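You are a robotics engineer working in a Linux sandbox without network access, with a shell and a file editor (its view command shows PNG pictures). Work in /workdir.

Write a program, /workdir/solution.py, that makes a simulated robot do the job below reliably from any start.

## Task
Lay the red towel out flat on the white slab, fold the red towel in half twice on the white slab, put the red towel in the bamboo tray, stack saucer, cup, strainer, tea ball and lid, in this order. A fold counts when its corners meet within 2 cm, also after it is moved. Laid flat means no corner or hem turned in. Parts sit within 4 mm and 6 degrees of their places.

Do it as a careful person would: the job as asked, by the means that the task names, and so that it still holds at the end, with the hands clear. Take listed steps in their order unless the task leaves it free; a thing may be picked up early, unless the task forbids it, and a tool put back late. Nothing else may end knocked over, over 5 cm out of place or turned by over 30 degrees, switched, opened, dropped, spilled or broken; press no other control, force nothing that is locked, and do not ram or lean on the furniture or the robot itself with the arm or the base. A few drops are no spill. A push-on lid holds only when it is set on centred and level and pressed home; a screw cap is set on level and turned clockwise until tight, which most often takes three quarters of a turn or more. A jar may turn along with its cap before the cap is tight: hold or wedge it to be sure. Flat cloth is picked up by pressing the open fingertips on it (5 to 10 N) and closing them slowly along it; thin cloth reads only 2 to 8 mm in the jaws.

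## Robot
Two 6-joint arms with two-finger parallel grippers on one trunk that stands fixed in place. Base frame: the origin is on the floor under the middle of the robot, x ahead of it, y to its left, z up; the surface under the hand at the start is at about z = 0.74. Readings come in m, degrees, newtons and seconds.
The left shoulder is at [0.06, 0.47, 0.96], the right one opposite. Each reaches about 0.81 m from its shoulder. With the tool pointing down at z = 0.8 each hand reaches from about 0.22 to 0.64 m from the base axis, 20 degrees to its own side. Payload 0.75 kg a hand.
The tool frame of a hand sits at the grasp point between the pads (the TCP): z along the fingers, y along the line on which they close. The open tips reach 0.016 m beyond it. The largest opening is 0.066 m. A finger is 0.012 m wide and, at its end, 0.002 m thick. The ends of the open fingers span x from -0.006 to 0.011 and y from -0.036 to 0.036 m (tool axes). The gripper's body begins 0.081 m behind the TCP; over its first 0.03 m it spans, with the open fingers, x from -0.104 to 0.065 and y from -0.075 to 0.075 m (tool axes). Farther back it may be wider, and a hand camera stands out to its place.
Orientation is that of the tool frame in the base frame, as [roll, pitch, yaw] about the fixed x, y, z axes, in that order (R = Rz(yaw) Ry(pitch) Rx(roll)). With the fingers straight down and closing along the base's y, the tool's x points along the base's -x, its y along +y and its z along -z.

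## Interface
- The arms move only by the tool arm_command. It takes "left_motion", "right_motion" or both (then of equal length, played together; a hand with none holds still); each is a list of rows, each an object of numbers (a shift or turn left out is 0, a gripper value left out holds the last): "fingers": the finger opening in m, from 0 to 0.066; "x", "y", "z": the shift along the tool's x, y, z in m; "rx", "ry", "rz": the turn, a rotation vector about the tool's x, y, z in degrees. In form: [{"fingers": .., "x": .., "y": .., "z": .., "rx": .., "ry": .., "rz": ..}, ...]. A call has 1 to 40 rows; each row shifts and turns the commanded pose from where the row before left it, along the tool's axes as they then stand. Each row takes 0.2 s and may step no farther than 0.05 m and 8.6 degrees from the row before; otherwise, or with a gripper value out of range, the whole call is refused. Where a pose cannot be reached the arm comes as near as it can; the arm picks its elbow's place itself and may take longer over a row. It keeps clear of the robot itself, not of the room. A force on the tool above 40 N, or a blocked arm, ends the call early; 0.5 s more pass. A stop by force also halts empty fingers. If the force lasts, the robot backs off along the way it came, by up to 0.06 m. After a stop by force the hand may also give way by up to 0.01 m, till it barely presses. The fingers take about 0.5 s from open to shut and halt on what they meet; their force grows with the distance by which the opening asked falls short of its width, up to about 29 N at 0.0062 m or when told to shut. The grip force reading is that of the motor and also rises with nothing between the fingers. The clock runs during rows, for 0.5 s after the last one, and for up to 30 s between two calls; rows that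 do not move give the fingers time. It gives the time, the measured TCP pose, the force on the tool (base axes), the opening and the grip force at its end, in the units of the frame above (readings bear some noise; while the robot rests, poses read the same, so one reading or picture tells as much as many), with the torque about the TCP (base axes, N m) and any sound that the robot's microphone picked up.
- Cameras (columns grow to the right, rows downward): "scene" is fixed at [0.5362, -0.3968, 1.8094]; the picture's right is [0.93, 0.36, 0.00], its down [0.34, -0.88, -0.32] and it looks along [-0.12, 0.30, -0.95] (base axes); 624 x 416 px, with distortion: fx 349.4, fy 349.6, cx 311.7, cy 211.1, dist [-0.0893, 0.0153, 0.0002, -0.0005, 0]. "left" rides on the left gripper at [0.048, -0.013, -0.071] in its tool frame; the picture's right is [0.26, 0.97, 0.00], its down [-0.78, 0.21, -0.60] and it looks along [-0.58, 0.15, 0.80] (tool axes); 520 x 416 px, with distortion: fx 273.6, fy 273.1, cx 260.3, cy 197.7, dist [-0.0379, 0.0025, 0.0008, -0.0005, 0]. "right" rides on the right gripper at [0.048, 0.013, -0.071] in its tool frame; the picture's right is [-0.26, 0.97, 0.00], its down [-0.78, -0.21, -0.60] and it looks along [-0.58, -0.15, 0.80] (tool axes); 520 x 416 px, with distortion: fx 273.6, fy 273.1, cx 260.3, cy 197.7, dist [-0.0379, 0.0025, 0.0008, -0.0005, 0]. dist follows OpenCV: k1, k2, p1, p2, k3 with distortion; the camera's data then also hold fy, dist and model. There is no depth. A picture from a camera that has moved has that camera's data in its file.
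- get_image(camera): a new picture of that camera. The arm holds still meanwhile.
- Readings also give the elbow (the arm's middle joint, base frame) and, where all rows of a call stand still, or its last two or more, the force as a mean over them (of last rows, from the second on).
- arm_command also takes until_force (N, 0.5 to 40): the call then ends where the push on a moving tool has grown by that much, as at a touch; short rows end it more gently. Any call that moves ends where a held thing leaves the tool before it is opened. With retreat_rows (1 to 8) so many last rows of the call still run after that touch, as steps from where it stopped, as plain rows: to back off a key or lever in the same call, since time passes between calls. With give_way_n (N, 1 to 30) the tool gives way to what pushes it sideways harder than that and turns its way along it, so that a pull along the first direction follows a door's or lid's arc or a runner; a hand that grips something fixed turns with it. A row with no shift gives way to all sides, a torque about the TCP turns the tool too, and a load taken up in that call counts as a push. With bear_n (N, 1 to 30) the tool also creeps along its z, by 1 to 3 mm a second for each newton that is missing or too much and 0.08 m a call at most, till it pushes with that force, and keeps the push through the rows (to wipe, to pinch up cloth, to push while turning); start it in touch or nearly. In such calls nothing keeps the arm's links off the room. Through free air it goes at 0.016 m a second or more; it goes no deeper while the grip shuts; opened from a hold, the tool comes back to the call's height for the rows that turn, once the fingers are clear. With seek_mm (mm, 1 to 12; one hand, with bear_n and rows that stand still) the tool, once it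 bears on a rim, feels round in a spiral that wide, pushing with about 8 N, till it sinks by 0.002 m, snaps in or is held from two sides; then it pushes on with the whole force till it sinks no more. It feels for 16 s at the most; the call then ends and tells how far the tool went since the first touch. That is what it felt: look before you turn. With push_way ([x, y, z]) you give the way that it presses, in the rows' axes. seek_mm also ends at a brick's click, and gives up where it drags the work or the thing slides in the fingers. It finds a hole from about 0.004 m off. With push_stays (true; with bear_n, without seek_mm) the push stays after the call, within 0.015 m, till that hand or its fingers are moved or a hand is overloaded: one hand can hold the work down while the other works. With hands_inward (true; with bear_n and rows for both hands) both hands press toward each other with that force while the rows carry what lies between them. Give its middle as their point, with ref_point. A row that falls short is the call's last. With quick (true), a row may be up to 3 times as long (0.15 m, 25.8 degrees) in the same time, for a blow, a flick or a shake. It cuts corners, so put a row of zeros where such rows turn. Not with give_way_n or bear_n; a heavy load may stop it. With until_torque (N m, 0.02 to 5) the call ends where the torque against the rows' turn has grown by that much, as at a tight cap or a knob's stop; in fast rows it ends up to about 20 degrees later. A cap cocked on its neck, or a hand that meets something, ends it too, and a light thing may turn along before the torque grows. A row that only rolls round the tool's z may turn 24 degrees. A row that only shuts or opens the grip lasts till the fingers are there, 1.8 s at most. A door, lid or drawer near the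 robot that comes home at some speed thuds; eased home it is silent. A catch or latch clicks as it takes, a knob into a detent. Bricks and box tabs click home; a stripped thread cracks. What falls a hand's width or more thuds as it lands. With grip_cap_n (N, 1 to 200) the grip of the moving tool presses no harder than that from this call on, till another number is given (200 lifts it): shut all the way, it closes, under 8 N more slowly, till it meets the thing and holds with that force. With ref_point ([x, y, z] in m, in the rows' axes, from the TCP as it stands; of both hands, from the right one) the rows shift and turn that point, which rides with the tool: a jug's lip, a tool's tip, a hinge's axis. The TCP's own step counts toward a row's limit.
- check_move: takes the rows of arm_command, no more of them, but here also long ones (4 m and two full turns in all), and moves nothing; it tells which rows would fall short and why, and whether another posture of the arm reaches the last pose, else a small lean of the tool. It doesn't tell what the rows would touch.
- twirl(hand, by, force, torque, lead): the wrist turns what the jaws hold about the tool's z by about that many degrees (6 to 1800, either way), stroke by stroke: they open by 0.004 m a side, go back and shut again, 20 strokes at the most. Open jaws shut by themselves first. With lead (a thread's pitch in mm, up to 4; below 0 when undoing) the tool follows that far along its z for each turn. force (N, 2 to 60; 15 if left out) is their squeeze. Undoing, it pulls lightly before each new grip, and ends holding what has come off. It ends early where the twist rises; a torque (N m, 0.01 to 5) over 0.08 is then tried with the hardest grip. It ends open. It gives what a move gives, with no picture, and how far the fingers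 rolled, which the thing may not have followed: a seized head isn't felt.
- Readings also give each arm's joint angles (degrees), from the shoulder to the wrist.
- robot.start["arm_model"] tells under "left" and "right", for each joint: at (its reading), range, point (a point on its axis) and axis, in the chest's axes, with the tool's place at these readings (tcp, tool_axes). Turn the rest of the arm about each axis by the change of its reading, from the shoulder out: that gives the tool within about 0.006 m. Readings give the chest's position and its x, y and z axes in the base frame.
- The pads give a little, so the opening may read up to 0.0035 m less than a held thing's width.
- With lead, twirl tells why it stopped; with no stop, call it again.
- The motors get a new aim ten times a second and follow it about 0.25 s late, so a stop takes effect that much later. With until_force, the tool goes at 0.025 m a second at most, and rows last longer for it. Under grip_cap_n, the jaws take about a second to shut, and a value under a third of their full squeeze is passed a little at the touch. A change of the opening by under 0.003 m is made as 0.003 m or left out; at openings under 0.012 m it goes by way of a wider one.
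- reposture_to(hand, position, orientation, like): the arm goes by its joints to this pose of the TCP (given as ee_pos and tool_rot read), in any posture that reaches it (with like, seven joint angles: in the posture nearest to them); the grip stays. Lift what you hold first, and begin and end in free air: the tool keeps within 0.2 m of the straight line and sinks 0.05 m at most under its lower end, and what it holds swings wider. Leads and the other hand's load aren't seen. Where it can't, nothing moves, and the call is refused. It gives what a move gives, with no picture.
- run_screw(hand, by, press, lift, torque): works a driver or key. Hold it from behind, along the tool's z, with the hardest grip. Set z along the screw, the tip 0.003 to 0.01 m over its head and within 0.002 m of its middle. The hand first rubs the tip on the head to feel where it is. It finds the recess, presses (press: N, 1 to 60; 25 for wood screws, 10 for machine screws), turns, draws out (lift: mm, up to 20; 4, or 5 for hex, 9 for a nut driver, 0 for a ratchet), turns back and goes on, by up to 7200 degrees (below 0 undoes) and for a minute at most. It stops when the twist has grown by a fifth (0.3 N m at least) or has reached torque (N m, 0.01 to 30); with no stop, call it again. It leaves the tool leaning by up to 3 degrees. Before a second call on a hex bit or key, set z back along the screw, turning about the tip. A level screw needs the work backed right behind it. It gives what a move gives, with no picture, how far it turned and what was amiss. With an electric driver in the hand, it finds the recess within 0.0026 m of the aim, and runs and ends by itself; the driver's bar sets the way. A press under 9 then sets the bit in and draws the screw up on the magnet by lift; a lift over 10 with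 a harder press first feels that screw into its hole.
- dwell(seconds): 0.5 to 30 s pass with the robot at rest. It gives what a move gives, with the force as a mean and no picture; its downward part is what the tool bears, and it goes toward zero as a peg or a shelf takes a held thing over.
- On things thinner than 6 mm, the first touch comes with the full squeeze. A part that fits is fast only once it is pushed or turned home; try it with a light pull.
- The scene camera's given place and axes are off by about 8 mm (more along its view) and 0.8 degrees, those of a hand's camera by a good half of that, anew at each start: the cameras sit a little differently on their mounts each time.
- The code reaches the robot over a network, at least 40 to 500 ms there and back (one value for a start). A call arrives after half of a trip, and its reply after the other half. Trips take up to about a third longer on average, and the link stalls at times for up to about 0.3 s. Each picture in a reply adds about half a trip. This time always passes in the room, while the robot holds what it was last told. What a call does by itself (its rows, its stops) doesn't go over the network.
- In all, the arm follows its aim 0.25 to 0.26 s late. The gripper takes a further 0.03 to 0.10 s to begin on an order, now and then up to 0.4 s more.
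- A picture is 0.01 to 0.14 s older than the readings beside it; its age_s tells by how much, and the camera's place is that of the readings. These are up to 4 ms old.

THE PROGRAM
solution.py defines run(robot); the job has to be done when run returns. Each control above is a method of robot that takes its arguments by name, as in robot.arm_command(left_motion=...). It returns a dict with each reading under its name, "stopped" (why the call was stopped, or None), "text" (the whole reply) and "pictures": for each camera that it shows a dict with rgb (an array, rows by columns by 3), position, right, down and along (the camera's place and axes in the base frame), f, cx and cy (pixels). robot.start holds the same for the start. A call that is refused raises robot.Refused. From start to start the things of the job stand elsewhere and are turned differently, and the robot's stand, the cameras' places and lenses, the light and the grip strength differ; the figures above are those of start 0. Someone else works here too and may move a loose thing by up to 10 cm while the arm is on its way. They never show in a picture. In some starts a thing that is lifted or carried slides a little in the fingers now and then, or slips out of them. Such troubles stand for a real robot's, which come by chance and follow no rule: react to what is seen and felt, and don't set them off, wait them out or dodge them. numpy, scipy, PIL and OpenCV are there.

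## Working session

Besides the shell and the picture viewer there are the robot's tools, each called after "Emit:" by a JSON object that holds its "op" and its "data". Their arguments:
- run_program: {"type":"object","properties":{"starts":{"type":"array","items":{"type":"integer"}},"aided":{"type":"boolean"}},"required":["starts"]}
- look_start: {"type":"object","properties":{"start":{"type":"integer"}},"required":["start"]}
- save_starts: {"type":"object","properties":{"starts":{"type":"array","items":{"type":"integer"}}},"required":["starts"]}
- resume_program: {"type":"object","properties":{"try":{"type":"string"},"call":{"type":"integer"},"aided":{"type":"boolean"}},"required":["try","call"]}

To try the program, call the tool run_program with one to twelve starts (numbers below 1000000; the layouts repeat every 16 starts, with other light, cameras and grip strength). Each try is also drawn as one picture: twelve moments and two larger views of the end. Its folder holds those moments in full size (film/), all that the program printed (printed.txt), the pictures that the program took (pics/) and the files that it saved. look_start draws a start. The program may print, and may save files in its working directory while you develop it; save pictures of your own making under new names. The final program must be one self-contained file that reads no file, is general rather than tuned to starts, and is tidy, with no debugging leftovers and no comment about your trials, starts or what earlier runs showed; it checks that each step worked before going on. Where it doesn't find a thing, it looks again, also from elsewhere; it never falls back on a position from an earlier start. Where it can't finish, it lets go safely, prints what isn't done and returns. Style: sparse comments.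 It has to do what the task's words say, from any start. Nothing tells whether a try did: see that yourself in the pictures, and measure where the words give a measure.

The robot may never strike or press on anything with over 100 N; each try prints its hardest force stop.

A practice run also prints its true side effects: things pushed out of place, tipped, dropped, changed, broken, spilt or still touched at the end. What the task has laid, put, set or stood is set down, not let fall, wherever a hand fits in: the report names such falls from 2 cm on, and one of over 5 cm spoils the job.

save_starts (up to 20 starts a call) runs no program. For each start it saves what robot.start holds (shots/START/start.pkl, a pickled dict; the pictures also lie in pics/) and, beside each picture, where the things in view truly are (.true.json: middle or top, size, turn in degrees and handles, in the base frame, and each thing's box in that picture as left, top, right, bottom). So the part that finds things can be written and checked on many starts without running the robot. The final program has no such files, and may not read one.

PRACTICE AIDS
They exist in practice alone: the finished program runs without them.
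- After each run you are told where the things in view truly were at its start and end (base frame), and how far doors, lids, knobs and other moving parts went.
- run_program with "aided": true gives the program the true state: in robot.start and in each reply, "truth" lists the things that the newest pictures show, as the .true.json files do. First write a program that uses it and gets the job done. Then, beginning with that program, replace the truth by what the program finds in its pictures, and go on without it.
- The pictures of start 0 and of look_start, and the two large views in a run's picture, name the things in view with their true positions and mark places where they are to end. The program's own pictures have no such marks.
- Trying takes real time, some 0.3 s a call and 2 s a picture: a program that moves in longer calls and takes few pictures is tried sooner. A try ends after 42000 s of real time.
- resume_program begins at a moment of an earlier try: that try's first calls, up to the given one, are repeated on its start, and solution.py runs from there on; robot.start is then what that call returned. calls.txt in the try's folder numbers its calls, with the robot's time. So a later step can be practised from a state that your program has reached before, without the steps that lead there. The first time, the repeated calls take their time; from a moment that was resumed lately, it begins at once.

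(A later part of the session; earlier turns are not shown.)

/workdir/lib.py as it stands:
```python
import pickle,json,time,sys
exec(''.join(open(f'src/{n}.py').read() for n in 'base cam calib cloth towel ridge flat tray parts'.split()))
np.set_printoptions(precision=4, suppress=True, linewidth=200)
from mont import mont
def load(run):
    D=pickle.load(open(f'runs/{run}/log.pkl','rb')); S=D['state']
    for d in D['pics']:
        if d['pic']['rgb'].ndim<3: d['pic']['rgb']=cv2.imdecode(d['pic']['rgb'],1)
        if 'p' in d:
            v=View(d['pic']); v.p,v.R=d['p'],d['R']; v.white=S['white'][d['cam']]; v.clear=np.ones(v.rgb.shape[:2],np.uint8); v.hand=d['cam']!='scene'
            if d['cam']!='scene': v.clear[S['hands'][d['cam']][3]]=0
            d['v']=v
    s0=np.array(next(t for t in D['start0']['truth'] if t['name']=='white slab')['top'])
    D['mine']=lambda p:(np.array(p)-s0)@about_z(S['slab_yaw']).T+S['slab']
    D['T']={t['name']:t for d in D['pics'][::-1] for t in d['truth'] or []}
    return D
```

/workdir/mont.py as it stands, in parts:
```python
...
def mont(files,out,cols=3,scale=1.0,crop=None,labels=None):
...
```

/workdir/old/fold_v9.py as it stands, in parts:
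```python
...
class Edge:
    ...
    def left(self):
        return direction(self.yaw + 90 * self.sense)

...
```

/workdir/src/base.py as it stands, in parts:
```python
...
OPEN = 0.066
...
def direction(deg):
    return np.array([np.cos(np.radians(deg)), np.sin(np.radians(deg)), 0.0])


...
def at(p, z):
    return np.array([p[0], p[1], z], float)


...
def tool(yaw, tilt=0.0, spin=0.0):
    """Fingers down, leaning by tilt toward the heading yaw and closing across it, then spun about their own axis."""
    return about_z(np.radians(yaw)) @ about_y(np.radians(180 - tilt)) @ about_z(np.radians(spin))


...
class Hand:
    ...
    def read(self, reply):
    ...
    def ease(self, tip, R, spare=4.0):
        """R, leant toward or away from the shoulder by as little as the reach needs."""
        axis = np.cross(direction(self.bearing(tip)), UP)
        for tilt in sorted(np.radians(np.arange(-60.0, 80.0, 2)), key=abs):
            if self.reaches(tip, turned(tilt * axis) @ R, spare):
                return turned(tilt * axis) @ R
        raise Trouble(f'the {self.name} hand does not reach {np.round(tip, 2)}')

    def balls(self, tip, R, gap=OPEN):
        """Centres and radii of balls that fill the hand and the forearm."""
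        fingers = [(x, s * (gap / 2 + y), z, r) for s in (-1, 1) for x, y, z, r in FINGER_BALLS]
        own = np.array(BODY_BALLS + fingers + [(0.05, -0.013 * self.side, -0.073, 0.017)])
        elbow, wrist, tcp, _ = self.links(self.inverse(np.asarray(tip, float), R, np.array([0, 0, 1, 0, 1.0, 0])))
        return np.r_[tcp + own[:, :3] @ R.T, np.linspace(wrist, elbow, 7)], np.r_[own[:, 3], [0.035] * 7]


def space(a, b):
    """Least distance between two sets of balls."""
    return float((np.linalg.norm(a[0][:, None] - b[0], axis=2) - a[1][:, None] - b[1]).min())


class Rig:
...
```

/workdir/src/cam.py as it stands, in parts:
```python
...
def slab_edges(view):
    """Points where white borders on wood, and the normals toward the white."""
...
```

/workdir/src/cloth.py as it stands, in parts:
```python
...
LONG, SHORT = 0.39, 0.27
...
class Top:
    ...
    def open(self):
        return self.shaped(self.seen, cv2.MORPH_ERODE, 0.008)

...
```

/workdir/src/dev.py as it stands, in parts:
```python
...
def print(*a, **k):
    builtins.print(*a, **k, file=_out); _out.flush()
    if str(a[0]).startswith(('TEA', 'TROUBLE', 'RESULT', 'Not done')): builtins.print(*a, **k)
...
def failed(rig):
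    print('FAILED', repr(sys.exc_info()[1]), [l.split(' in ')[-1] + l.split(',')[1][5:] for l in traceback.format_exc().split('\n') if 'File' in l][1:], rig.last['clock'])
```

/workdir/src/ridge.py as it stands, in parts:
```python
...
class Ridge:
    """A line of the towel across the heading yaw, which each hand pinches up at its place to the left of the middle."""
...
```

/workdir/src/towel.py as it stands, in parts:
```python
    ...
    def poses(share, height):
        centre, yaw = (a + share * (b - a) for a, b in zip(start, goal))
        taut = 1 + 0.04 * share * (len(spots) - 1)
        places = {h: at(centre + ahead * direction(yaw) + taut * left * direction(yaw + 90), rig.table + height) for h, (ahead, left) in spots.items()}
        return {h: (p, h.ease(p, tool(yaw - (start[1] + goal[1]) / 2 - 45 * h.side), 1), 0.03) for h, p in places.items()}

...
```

View /workdir/v/m.png

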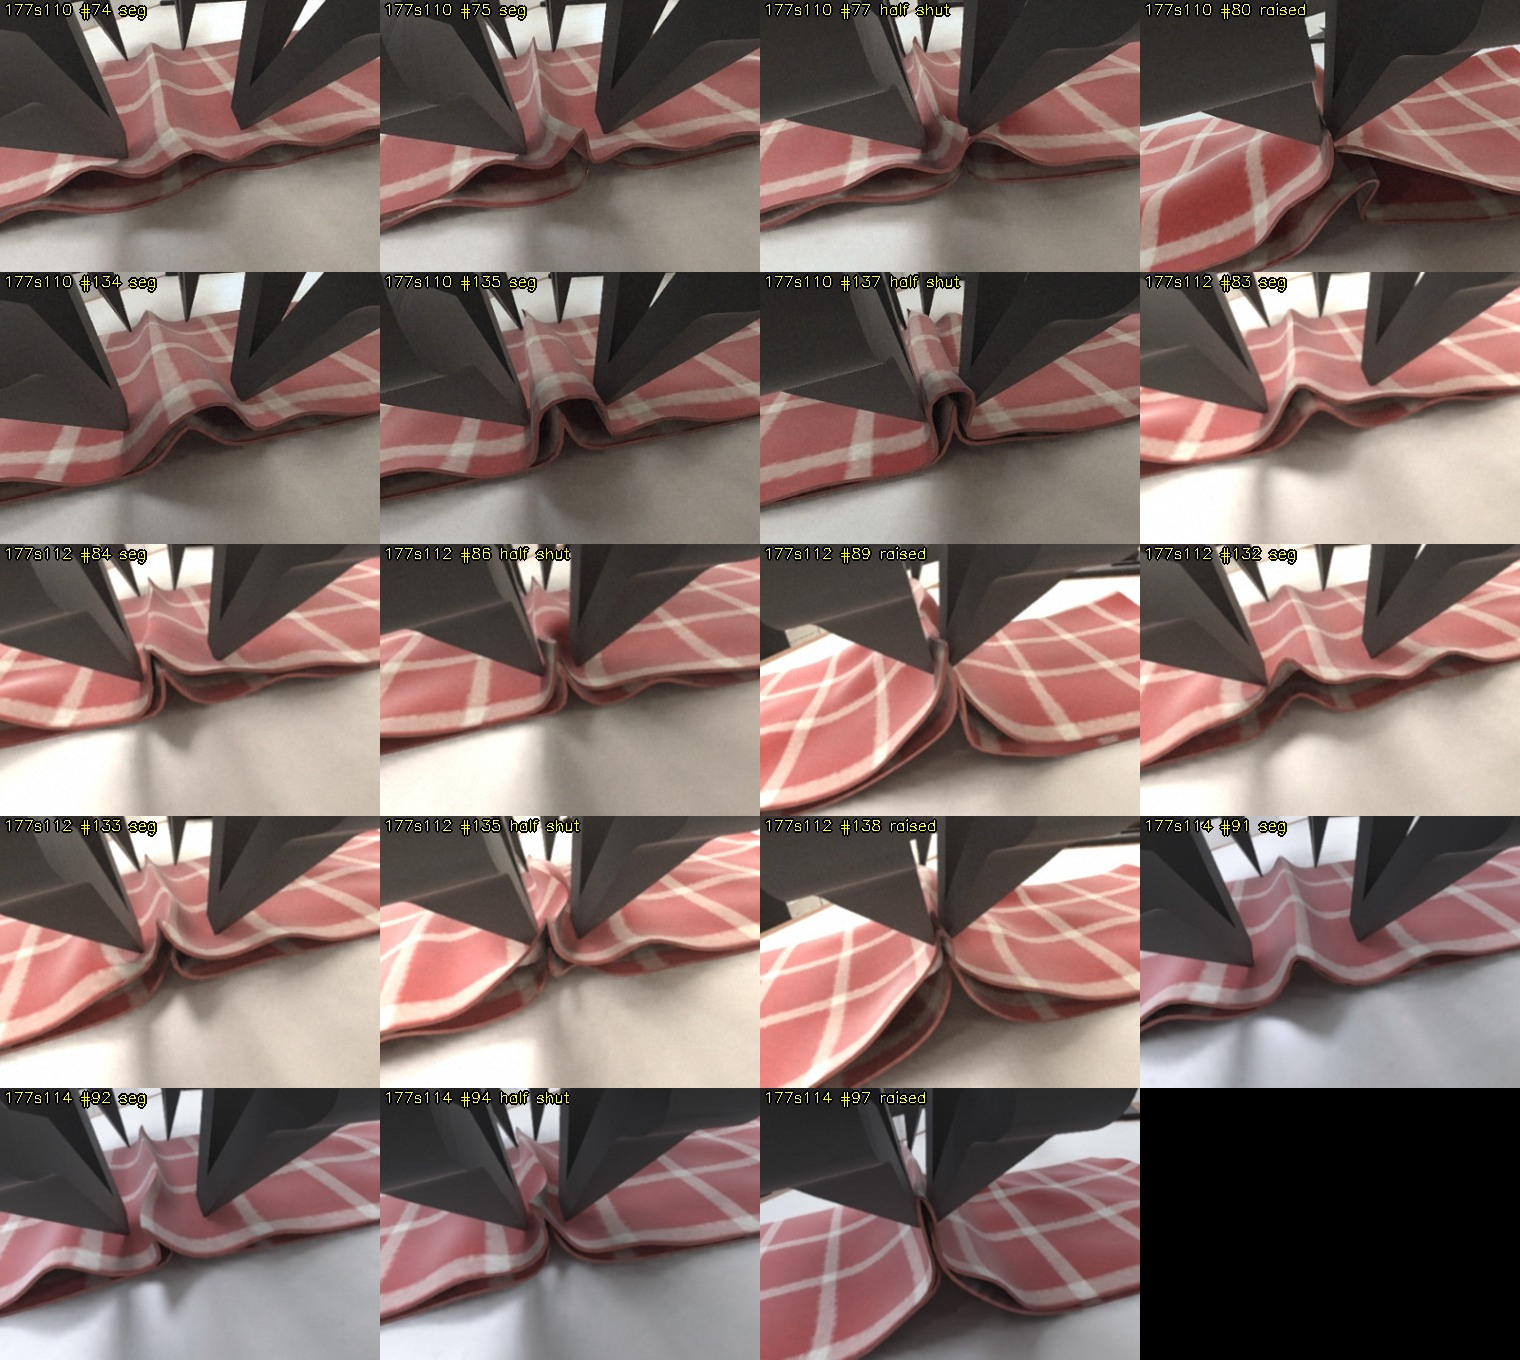

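```bash
cd /workdir
cat > q8.py <<'E'
exec(open('lib.py').read())
import glob
class R: pass
for run in ('177_start109','177_start111','177_start107','177_start104','177_start105'):
    D=pickle.load(open(f'runs/{run}/log.pkl','rb')); S=D['state']; r=R(); r.start=D['start0']; rig=Rig(r); rig.table=S['table']
    for h in rig.hands: h.offset,h.shift=S['hands'][h.name][:2]
    print(run,S['slab'])
    for y in (-0.075,-0.097,-0.12):
        s=''
        for x in (0.42,0.44,0.455,0.468,0.485):
            rd=Ridge(rig,[x,y],-140.,{rig.left: 0.015 - SHORT / 4, rig.right: SHORT / 4 - 0.024},32)
            try:
                sp=min(space(*(h.balls(*p,OPEN) for h,p in rd.poses(0,z).items())) for z in (0.005,0.07))
                t=[round(np.degrees(np.arccos(-p[1][2,2]))) for p in rd.poses(0,0.005).values()]
            except Trouble: sp,t=-1,[0,0]
            tl=[]
            for a in (0.135,0.115):
                p=at(np.array([x,y,0])+a*direction(40),rig.table-0.004)
                try: tl.append(round(np.degrees(np.arccos(-rig.left.ease(p,tool(-70),1)[2,2]))))
                except Trouble: tl.append(99)
            s+=' %.3f: %3.0f %s %s |'%(x,sp*1000,t,tl)
        print('  ',y,s)
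E
python3 q8.py; cat src/calib.py; cut -c1-200 runs/177_start108/mine.txt
```

```text
177_start109 [0.5044 0.0271 0.7414]
   -0.075  0.420:  21 [31, 32] [20, 18] | 0.440:  24 [32, 32] [24, 22] | 0.455:  24 [32, 32] [28, 26] | 0.468:  13 [32, 28] [30, 30] | 0.485: -26 [32, 13] [36, 34] |
   -0.097  0.420:  24 [32, 32] [24, 24] | 0.440:  24 [32, 32] [28, 28] | 0.455:  24 [32, 32] [32, 32] | 0.468:  24 [32, 32] [36, 36] | 0.485:   4 [32, 25] [42, 42] |
   -0.12  0.420:  24 [32, 32] [30, 30] | 0.440:  24 [32, 32] [36, 34] | 0.455:  24 [32, 32] [40, 40] | 0.468:  24 [32, 32] [99, 44] | 0.485:  24 [32, 32] [99, 99] |
177_start111 [0.4994 0.0303 0.7383]
   -0.075  0.420:  21 [31, 32] [18, 18] | 0.440:  24 [32, 32] [24, 22] | 0.455:  24 [32, 32] [26, 26] | 0.468:   7 [32, 26] [30, 30] | 0.485: -34 [32, 9] [36, 34] |
   -0.097  0.420:  24 [32, 32] [24, 24] | 0.440:  24 [32, 32] [28, 28] | 0.455:  24 [32, 32] [32, 32] | 0.468:  24 [32, 32] [36, 36] | 0.485:  -1 [32, 23] [42, 40] |
   -0.12  0.420:  24 [32, 32] [30, 30] | 0.440:  24 [32, 32] [34, 34] | 0.455:  24 [32, 32] [40, 38] | 0.468:  24 [32, 32] [44, 44] | 0.485:  18 [32, 30] [99, 99] |
177_start107 [0.4982 0.0303 0.7394]
   -0.075  0.420:  21 [31, 32] [20, 20] | 0.440:  24 [32, 32] [24, 24] | 0.455:  24 [32, 32] [28, 28] | 0.468:  15 [32, 29] [32, 30] | 0.485: -21 [32, 15] [36, 36] |
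   -0.097  0.420:  24 [32, 32] [24, 24] | 0.440:  24 [32, 32] [30, 28] | 0.455:  24 [32, 32] [34, 32] | 0.468:  24 [32, 32] [38, 36] | 0.485:   7 [32, 26] [44, 42] |
   -0.12  0.420:  24 [32, 32] [30, 30] | 0.440:  24 [32, 32] [36, 36] | 0.455:  24 [32, 32] [42, 40] | 0.468:  24 [32, 32] [99, 99] | 0.485:  24 [32, 32] [99, 99] |
177_start104 [ 0.5073 -0.0714  0.7395]
   -0.075  0.420:  21 [31, 32] [18, 18] | 0.440:  24 [32, 32] [24, 22] | 0.455:  24 [32, 32] [28, 26] | 0.468:  10 [32, 27] [30, 30] | 0.485: -30 [32, 11] [36, 34] |
   -0.097  0.420:  24 [32, 32] [24, 24] | 0.440:  24 [32, 32] [28, 28] | 0.455:  24 [32, 32] [32, 32] | 0.468:  24 [32, 32] [36, 36] | 0.485:   2 [32, 24] [42, 42] |
   -0.12  0.420:  24 [32, 32] [30, 30] | 0.440:  24 [32, 32] [34, 34] | 0.455:  24 [32, 32] [40, 40] | 0.468:  24 [32, 32] [44, 44] | 0.485:  21 [32, 31] [99, 99] |
177_start105 [ 0.448  -0.0163  0.7402]
   -0.075  0.420:  18 [30, 32] [18, 18] | 0.440:  21 [31, 32] [24, 22] | 0.455:  24 [32, 32] [26, 26] | 0.468:  15 [32, 29] [30, 30] | 0.485: -21 [32, 15] [36, 34] |
   -0.097  0.420:  24 [32, 32] [24, 24] | 0.440:  24 [32, 32] [28, 28] | 0.455:  24 [32, 32] [32, 32] | 0.468:  24 [32, 32] [36, 36] | 0.485:   7 [32, 26] [42, 42] |
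   -0.12  0.420:  24 [32, 32] [30, 30] | 0.440:  24 [32, 32] [34, 34] | 0.455:  24 [32, 32] [40, 38] | 0.468:  24 [32, 32] [44, 44] | 0.485:  24 [32, 32] [99, 99] |


def robust_fit(misses, z, scale, rounds=2):
    """Gauss-Newton on misses(z) with outliers played down; z is in units of its prior spread."""
    for _ in range(rounds):
        r = misses(z)
        J = np.array([(misses(z + 1e-3 * e) - r) / 1e-3 for e in np.eye(len(z))]).T
        w = 1 / (scale ** 2 + r ** 2)
        z = z - np.linalg.solve(J.T @ (J * w[:, None]) + np.eye(len(z)), J.T @ (w * r) + z)
    return z


def some(indices, most):
    return indices[np.linspace(0, len(indices) - 1, min(len(indices), most)).astype(int)]


def finger_lines():
    """Outline of the open fingers' ends in tool axes, as the hand camera sees it."""
    lines = [((14.0, 14.7, -14.0), (7.9, 1.9, 16.0)), ((8.35, 0, 15.8), (-2.2, 0, 15.9)), ((-2.2, 0, 15.9), (-11.9, 2.7, -14.0))]
    return [[(np.array(p) / 1000 + [0, OPEN / 2, 0]) * [1, side, 1] for p in line[::side]] for side in (-1, 1) for line in lines]


def calibrate(rig, scene, shots):
    """Fits joint offsets, camera mounts and the slab's place to the slab's edges and the fingers' outline."""
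    found = find_slab(scene, rig.table)
    if found is None:
        raise Trouble('the white slab was not found')
    arm = np.r_[0.015, 0.008, 0.008, 0.035, 0.02, 0.05, [0.007] * 3, [0.006] * 3, 0.3, [0.003] * 3]
    prior = np.r_[0.03, 0.03, 0.03, 0.01, 0.0005, 0.0005, [0.01] * 3, [0.015] * 3, 0.3, arm, arm]
    own = {rig.left: slice(13, 29), rig.right: slice(29, 45)}
    mounts, outlines = {}, {}
    for h in rig.hands:
        view, q = next((v, q) for v, q in shots if v.hand is h)
        _, _, tcp, R = h.links(q)
        mounts[h] = (R.T @ (view.p - tcp), R.T @ view.R)
        backdrop = np.max([v.rgb.max(2) for v, _ in shots if v.hand is h], 0).astype(np.float32)
        points, normals = edge_points(cv2.GaussianBlur(backdrop, (0, 0), 1.0), 15)
        outlines[h] = (view, view.sights(points), -normals)
    sources = [(v, q, (v, v.sights(e[0]), e[1])) for v, q in [(scene, None)] + shots for e in [slab_edges(v)]]

    def mount(x, h):
        return mounts[h][0] + x[own[h]][6:9], turned(x[own[h]][9:12]) @ mounts[h][1]

    def corners(x):
        return rectangle(found[0] + x[:2], found[1] + x[2], SLAB + x[4:6], rig.table + x[3])

    def cases(x):
        """Camera place and axes, the edge shift of its optics, the lines it sees and its edge points."""
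        c = corners(x)
        sides = list(zip(c, np.roll(c, -1, 0)))
        for view, q, edges in sources:
            if q is None:
                yield view.p + x[6:9], turned(x[9:12]) @ view.R, x[12], sides, edges
            else:
                y, (p, R) = x[own[view.hand]], mount(x, view.hand)
                _, _, tcp, Rt = view.hand.links(q + y[:6])
                yield tcp + y[13:] + Rt @ p, Rt @ R, y[12], sides, edges
        for h in rig.hands:
            yield *mount(x, h), 0.0, FINGER, outlines[h]

    z = np.zeros(len(prior))
    for gate, scale in ((45, 10), (25, 5), (12, 2), (5, 1), (2.5, 0.6), (1.5, 0.5)):
        picks = []
        for k, (p, R, _, lines, (view, sights, normals)) in enumerate(cases(z * prior)):
            picks.append([])
            for j, (a, b) in enumerate(lines):
                miss, normal = off_line(p, R, sights, a, b)
                rays = sights @ R.T
                across = np.cross(rays, np.cross(b - a, a - p))
                along = (across @ (p - a)) / (across @ (b - a) + 1e-12)
                fits = np.nonzero((np.abs(miss) * view.f < gate) & (normals @ normal > 0.95) & (along > 0.04) & (along < 0.96))[0]
                if len(fits) >= 8 and (k < len(sources) or gate < 20):
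                    picks[-1].append((j, sights[some(fits, 20 if k < len(sources) else 8)]))

        def misses(z):
            return np.concatenate([off_line(p, R, sights, *lines[j])[0] * edges[0].f - shift
                                   for (p, R, shift, lines, edges), pick in zip(cases(z * prior), picks) for j, sights in pick])

        z = robust_fit(misses, z, scale)
    x, left = z * prior, misses(z)
    for h in rig.hands:
        seen = sum(len(pick) for (v, _, _), pick in zip(sources, picks) if v.hand is h)
        if seen < 10 or np.median(np.abs(left)) > 0.5:
            raise Trouble('the cameras could not be matched to the slab')
    for h in rig.hands:
        h.offset, h.shift, h.mount = x[own[h]][:6], x[own[h]][13:], mount(x, h)
    for h in (None, *rig.hands):
        views = [v for v, _, _ in sources if v.hand is h]
        whites = [sample(v.rgb.astype(np.float32), points + 5 * normals) for v in views for points, normals in [slab_edges(v)]]
        rig.white[h] = np.median(np.concatenate(whites), 0)
    for h in rig.hands:
        dark = np.max([v.rgb.max(2) for v, _ in shots if v.hand is h], 0) < 0.5 * rig.white[h].max()
        parts = ndimage.label(dark)[0]
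        h.fingers = ndimage.binary_dilation(ndimage.binary_fill_holes(np.isin(parts, parts[-1]) & dark), iterations=4)
    rig.scene = (scene.p + x[6:9], turned(x[9:12]) @ scene.R)
    scene.p, scene.R = rig.scene
    rig.slab, rig.slab_yaw = corners(x).mean(0), found[1] + x[2]
    rig.table = rig.slab[2]
    rig.report = (x, left, [len(p) for p in picks]) #D


FINGER = finger_lines()
SURVEY = [(0.26, 0.22, 1.08, -20, 0), (0.52, 0.24, 1.02, -125, 0), (0.33, 0.17, 0.93, -45, 0),
          (0.36, 0.30, 1.03, -50, -18), (0.42, 0.15, 1.0, -80, 25), (0.27, 0.20, 1.0, 15, 0)]


def park(rig, hands=None):
    goals = {h: ([0.27, 0.5 * h.side, 1.03], tool(0), OPEN) for h in hands or rig.hands}
    if any(np.linalg.norm(h.tip - goal[0]) > 0.03 for h, goal in goals.items()):
        rig.go(goals)


def survey(rig):
    park(rig)
    scene, shots = rig.look(), []
    for x, y, z, yaw, tilt in SURVEY:
        rig.go({h: ([x, y * h.side, z], tool(yaw * h.side, tilt)) for h in rig.hands}, rest=1)
        shots += [(rig.look(h), h.q) for h in rig.hands]
    calibrate(rig, scene, shots)
FAILED Trouble('the cameras could not be matched to the slab') ['survey 543', 'calibrate 508'] 33.3
FAILED Trouble('the cameras could not be matched to the slab') ['survey 543', 'calibrate 508'] 70.2
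FAILED Trouble('the cameras could not be matched to the slab') ['survey 543', 'calibrate 508'] 107.3
FAILED Trouble('the cameras could not be matched to the slab') ['survey 543', 'calibrate 508'] 144.4
Not done: finding the slab, and with it the whole job (the cameras could not be matched to the slab).
```

```bash
cd /workdir; ls runs/177_start108 runs/177_start108/pics | head -40; sed -n 45,118p src/cam.py; head -c 700 runs/177_start108/calls.txt
```

```text
runs/177_start108:
calls.txt
film
film.png
mine.txt
pics
printed.txt
solution.py

runs/177_start108/pics:
000_left.json
000_left.png
000_right.json
000_right.png
000_scene.json
000_scene.png
002_scene.json
002_scene.png
004_left.json
004_left.png
005_right.json
005_right.png
008_left.json
008_left.png
009_right.json
009_right.png
012_left.json
012_left.png
013_right.json
013_right.png
015_left.json
015_left.png
016_right.json
016_right.png
019_left.json
019_left.png
020_right.json
020_right.png
023_left.json
023_left.png
def sample(image, pixels):
    pixels = np.asarray(pixels, float)
    if image.ndim == 3:
        return np.stack([sample(image[..., k], pixels) for k in range(image.shape[2])], -1)
    return ndimage.map_coordinates(image, [pixels[..., 1], pixels[..., 0]], order=1, mode='nearest')


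def edge_points(image, least):
    """Sub-pixel edge points of a smooth one-channel image, with normals toward the brighter side."""
    gx, gy = cv2.Sobel(image, cv2.CV_32F, 1, 0) / 8, cv2.Sobel(image, cv2.CV_32F, 0, 1) / 8
    size = np.hypot(gx, gy)
    ys, xs = np.nonzero(size[4:-4, 4:-4] > least)
    ys, xs = ys + 4, xs + 4
    points, mid = np.c_[xs, ys].astype(float), size[ys, xs]
    normals = np.c_[gx[ys, xs], gy[ys, xs]] / mid[:, None]
    back, front = sample(size, points - normals), sample(size, points + normals)
    crest = (mid >= back) & (mid > front)
    shift = 0.5 * (back - front) / np.minimum(back - 2 * mid + front, -1e-6)
    return (points + shift[:, None] * normals)[crest], normals[crest]


def bamboo(rgb):
    r, g, b = np.moveaxis(rgb, -1, 0)
    return (g - b > 1.02 * (r - g)) & (g - b > 0.15 * g) & (r > 0.98 * g) & (r > 0.3)


def slab_edges(view):
    """Points where white borders on wood, and the normals toward the white."""
    rgb = cv2.GaussianBlur(view.rgb.astype(np.float32), (0, 0), 1.0) + 1
    points, normals = edge_points(np.ascontiguousarray(rgb[..., 2]), 7)
    white, wood = sample(rgb, points + 3.5 * normals), sample(rgb, points - 3.5 * normals)
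    r, g, b = (wood / white).T
    keep = (white[:, 2] > 100) & (white[:, 0] < 1.3 * white[:, 2]) & (wood[:, 0] > 55)
    keep &= (r > 1.3 * b) & (r < 2.6 * b) & (r > 1.15 * g) & (r < 1.7 * g) & (g > 1.1 * b)
    for way in (3.5, 6, 9, 13, 18):
        keep &= ~bamboo(sample(rgb, points - way * normals) / white)
    return points[keep], normals[keep]


def rectangle(centre, yaw, size, z):
    """Corners, counter-clockwise from the near right one."""
    signs = np.array([[-1, -1], [1, -1], [1, 1], [-1, 1]]) * np.asarray(size) / 2
    return at(centre, z) + np.c_[signs, np.zeros(4)] @ about_z(yaw).T


def find_slab(view, z):
    """Rough centre and yaw of the slab: its edge points vote for them."""
    points, normals = slab_edges(view)
    spots = view.on_plane(points, z)[:, :2]
    along = view.on_plane(points + normals[:, ::-1] * [1, -1], z)[:, :2] - spots
    inward = view.on_plane(points + normals, z)[:, :2] - spots
    across = along[:, ::-1] * [1, -1] / np.linalg.norm(along, axis=1)[:, None]
    across *= np.sign(np.sum(across * inward, 1))[:, None]
    grid = np.stack(np.meshgrid(np.arange(0.2, 0.8, 0.008), np.arange(-0.4, 0.4, 0.008)), -1).reshape(-1, 2)
    best = (0, None, 0)
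    for yaw in np.radians(np.arange(-20, 21, 2)):
        axes, votes = about_z(yaw)[:2, :2], np.zeros(len(grid))
        local, facing, centres = spots @ axes, across @ axes, grid @ axes
        for k in (0, 1):
            for sign in (-1, 1):
                own = local[facing[:, k] * -sign > 0.95][::2]
                near = np.abs(own[:, k] - centres[:, k, None] - sign * SLAB[k] / 2) < 0.008
                near &= np.abs(own[:, 1 - k] - centres[:, 1 - k, None]) < SLAB[1 - k] / 2
                votes += np.sqrt(near.sum(1))
        if votes.max() > best[0]:
            best = (votes.max(), grid[votes.argmax()], yaw)
    return best[1:] if best[0] > 10 else None


def off_line(p, R, sights, a, b):
    """Angle by which each sight misses the line from a to b, and the line's normal in the picture."""
    normal = R.T @ np.cross(b - p, a - p)
    normal /= np.hypot(normal[0], normal[1])
    return sights @ normal, normal[:2]
1 4.4 s arm_command
2 4.8 s get_image
3 8.2 s arm_command
4 8.6 s get_image
5 9.3 s get_image
6 14.2 s arm_command
7 14.7 s get_image
8 15.3 s get_image
9 19.6 s arm_command
10 20.0 s get_image
11 20.6 s get_image
12 23.2 s arm_command
13 23.7 s get_image
14 24.3 s get_image
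15 27.5 s arm_command
16 27.9 s get_image
17 28.5 s get_image
18 33.3 s arm_command
19 33.7 s get_image
20 34.3 s get_image
21 37.0 s arm_command
22 38.2 s arm_command
23 41.3 s arm_command
24 41.8 s get_image
25 45.1 s arm_command
26 45.6 s get_image
27 46.2 s get_image
28 51.2 s arm_command
29 51.7 s get_image
30 52.3 s get_image
31 56.5 s arm_command
32 56.9 s get_image
33 57.6 s get_image
34 60.1 s arm_command
35 60.
```

```bash
cd /workdir; sed -n 1,44p src/cam.py; cat runs/177_start108/pics/004_left.json | tr -d ' \n'; cat > q9.py <<'E'
exec(open('lib.py').read())
import glob
fs=sorted(glob.glob('runs/177_start108/pics/*.png'))[3:16]
ims=[]
for f in fs:
    class V: pass
    v=V(); v.rgb=cv2.imread(f)[...,::-1]
    p,n=slab_edges(v); im=v.rgb[...,::-1].copy()
    for q in p: cv2.circle(im,tuple(int(a) for a in q),1,(255,0,0),-1)
    ims.append(im[:,-520:] if 'scene' not in f else im[:,52:572])
mont(ims,'v/m.png',5,0.6,labels=[f[-14:] for f in fs])
E
python3 q9.py
```

```text
# ---------------------------------------------------------------- cameras

class View:
    """A picture with the place and axes that its camera really had."""

    def __init__(self, picture, hand=None):
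        self.rgb, self.hand = picture['rgb'], hand
        self.K = np.array([[picture['f'], 0, picture['cx']], [0, picture.get('fy', picture['f']), picture['cy']], [0, 0, 1.0]])
        self.lens = np.array(picture.get('dist', np.zeros(5)), float)
        u, _, v = np.linalg.svd(np.array([picture['right'], picture['down'], picture['along']], float).T)
        self.p, self.R = np.array(picture['position'], float), u @ v
        self.f = self.K[0, 0]

    def pixels(self, points):
        c = (np.asarray(points, float) - self.p) @ self.R
        depth = np.where(c[..., 2] > 1e-3, c[..., 2], np.nan)
        x, y = c[..., 0] / depth, c[..., 1] / depth
        k1, k2, p1, p2, k3 = self.lens
        r = x * x + y * y
        r = np.where(r < 2.5, r, np.nan)
        s = 1 + r * (k1 + r * (k2 + r * k3))
        u, v = x * s + 2 * p1 * x * y + p2 * (r + 2 * x * x), y * s + p1 * (r + 2 * y * y) + 2 * p2 * x * y
        return np.nan_to_num(np.stack([u * self.K[0, 0] + self.K[0, 2], v * self.K[1, 1] + self.K[1, 2]], -1), nan=-1e4)

    def sights(self, pixels):
        """Lines of sight in the camera's own axes."""
        pixels = np.asarray(pixels, float).reshape(-1, 1, 2)
        if not len(pixels):
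            return np.zeros((0, 3))
        stop = (cv2.TERM_CRITERIA_COUNT, 20, 0)
        flat = cv2.undistortPointsIter(pixels, self.K, self.lens, None, None, stop).reshape(-1, 2)
        return np.c_[flat, np.ones(len(flat))]

    def on_plane(self, pixels, z):
        rays = self.sights(pixels) @ self.R.T
        return self.p + rays * ((z - self.p[2]) / np.minimum(rays[:, 2], -1e-3))[:, None]

    def within(self, pixels, margin=2):
        h, w = self.rgb.shape[:2]
        return np.all((pixels >= margin) & (pixels <= np.array([w, h]) - 1 - margin), -1)


{"position":[0.2153,0.2224,1.1614],"right":[0.0847,0.996,0.027],"down":[0.8053,-0.0844,0.5868],"along":[0.5868,-0.0279,-0.8093],"f":273.6,"cx":260.3,"cy":197.7,"fy":273.1,"dist":[-0.0379,0.0025,0.0008,-0.0005,0],"model":"radial","age_s":0.023}
```

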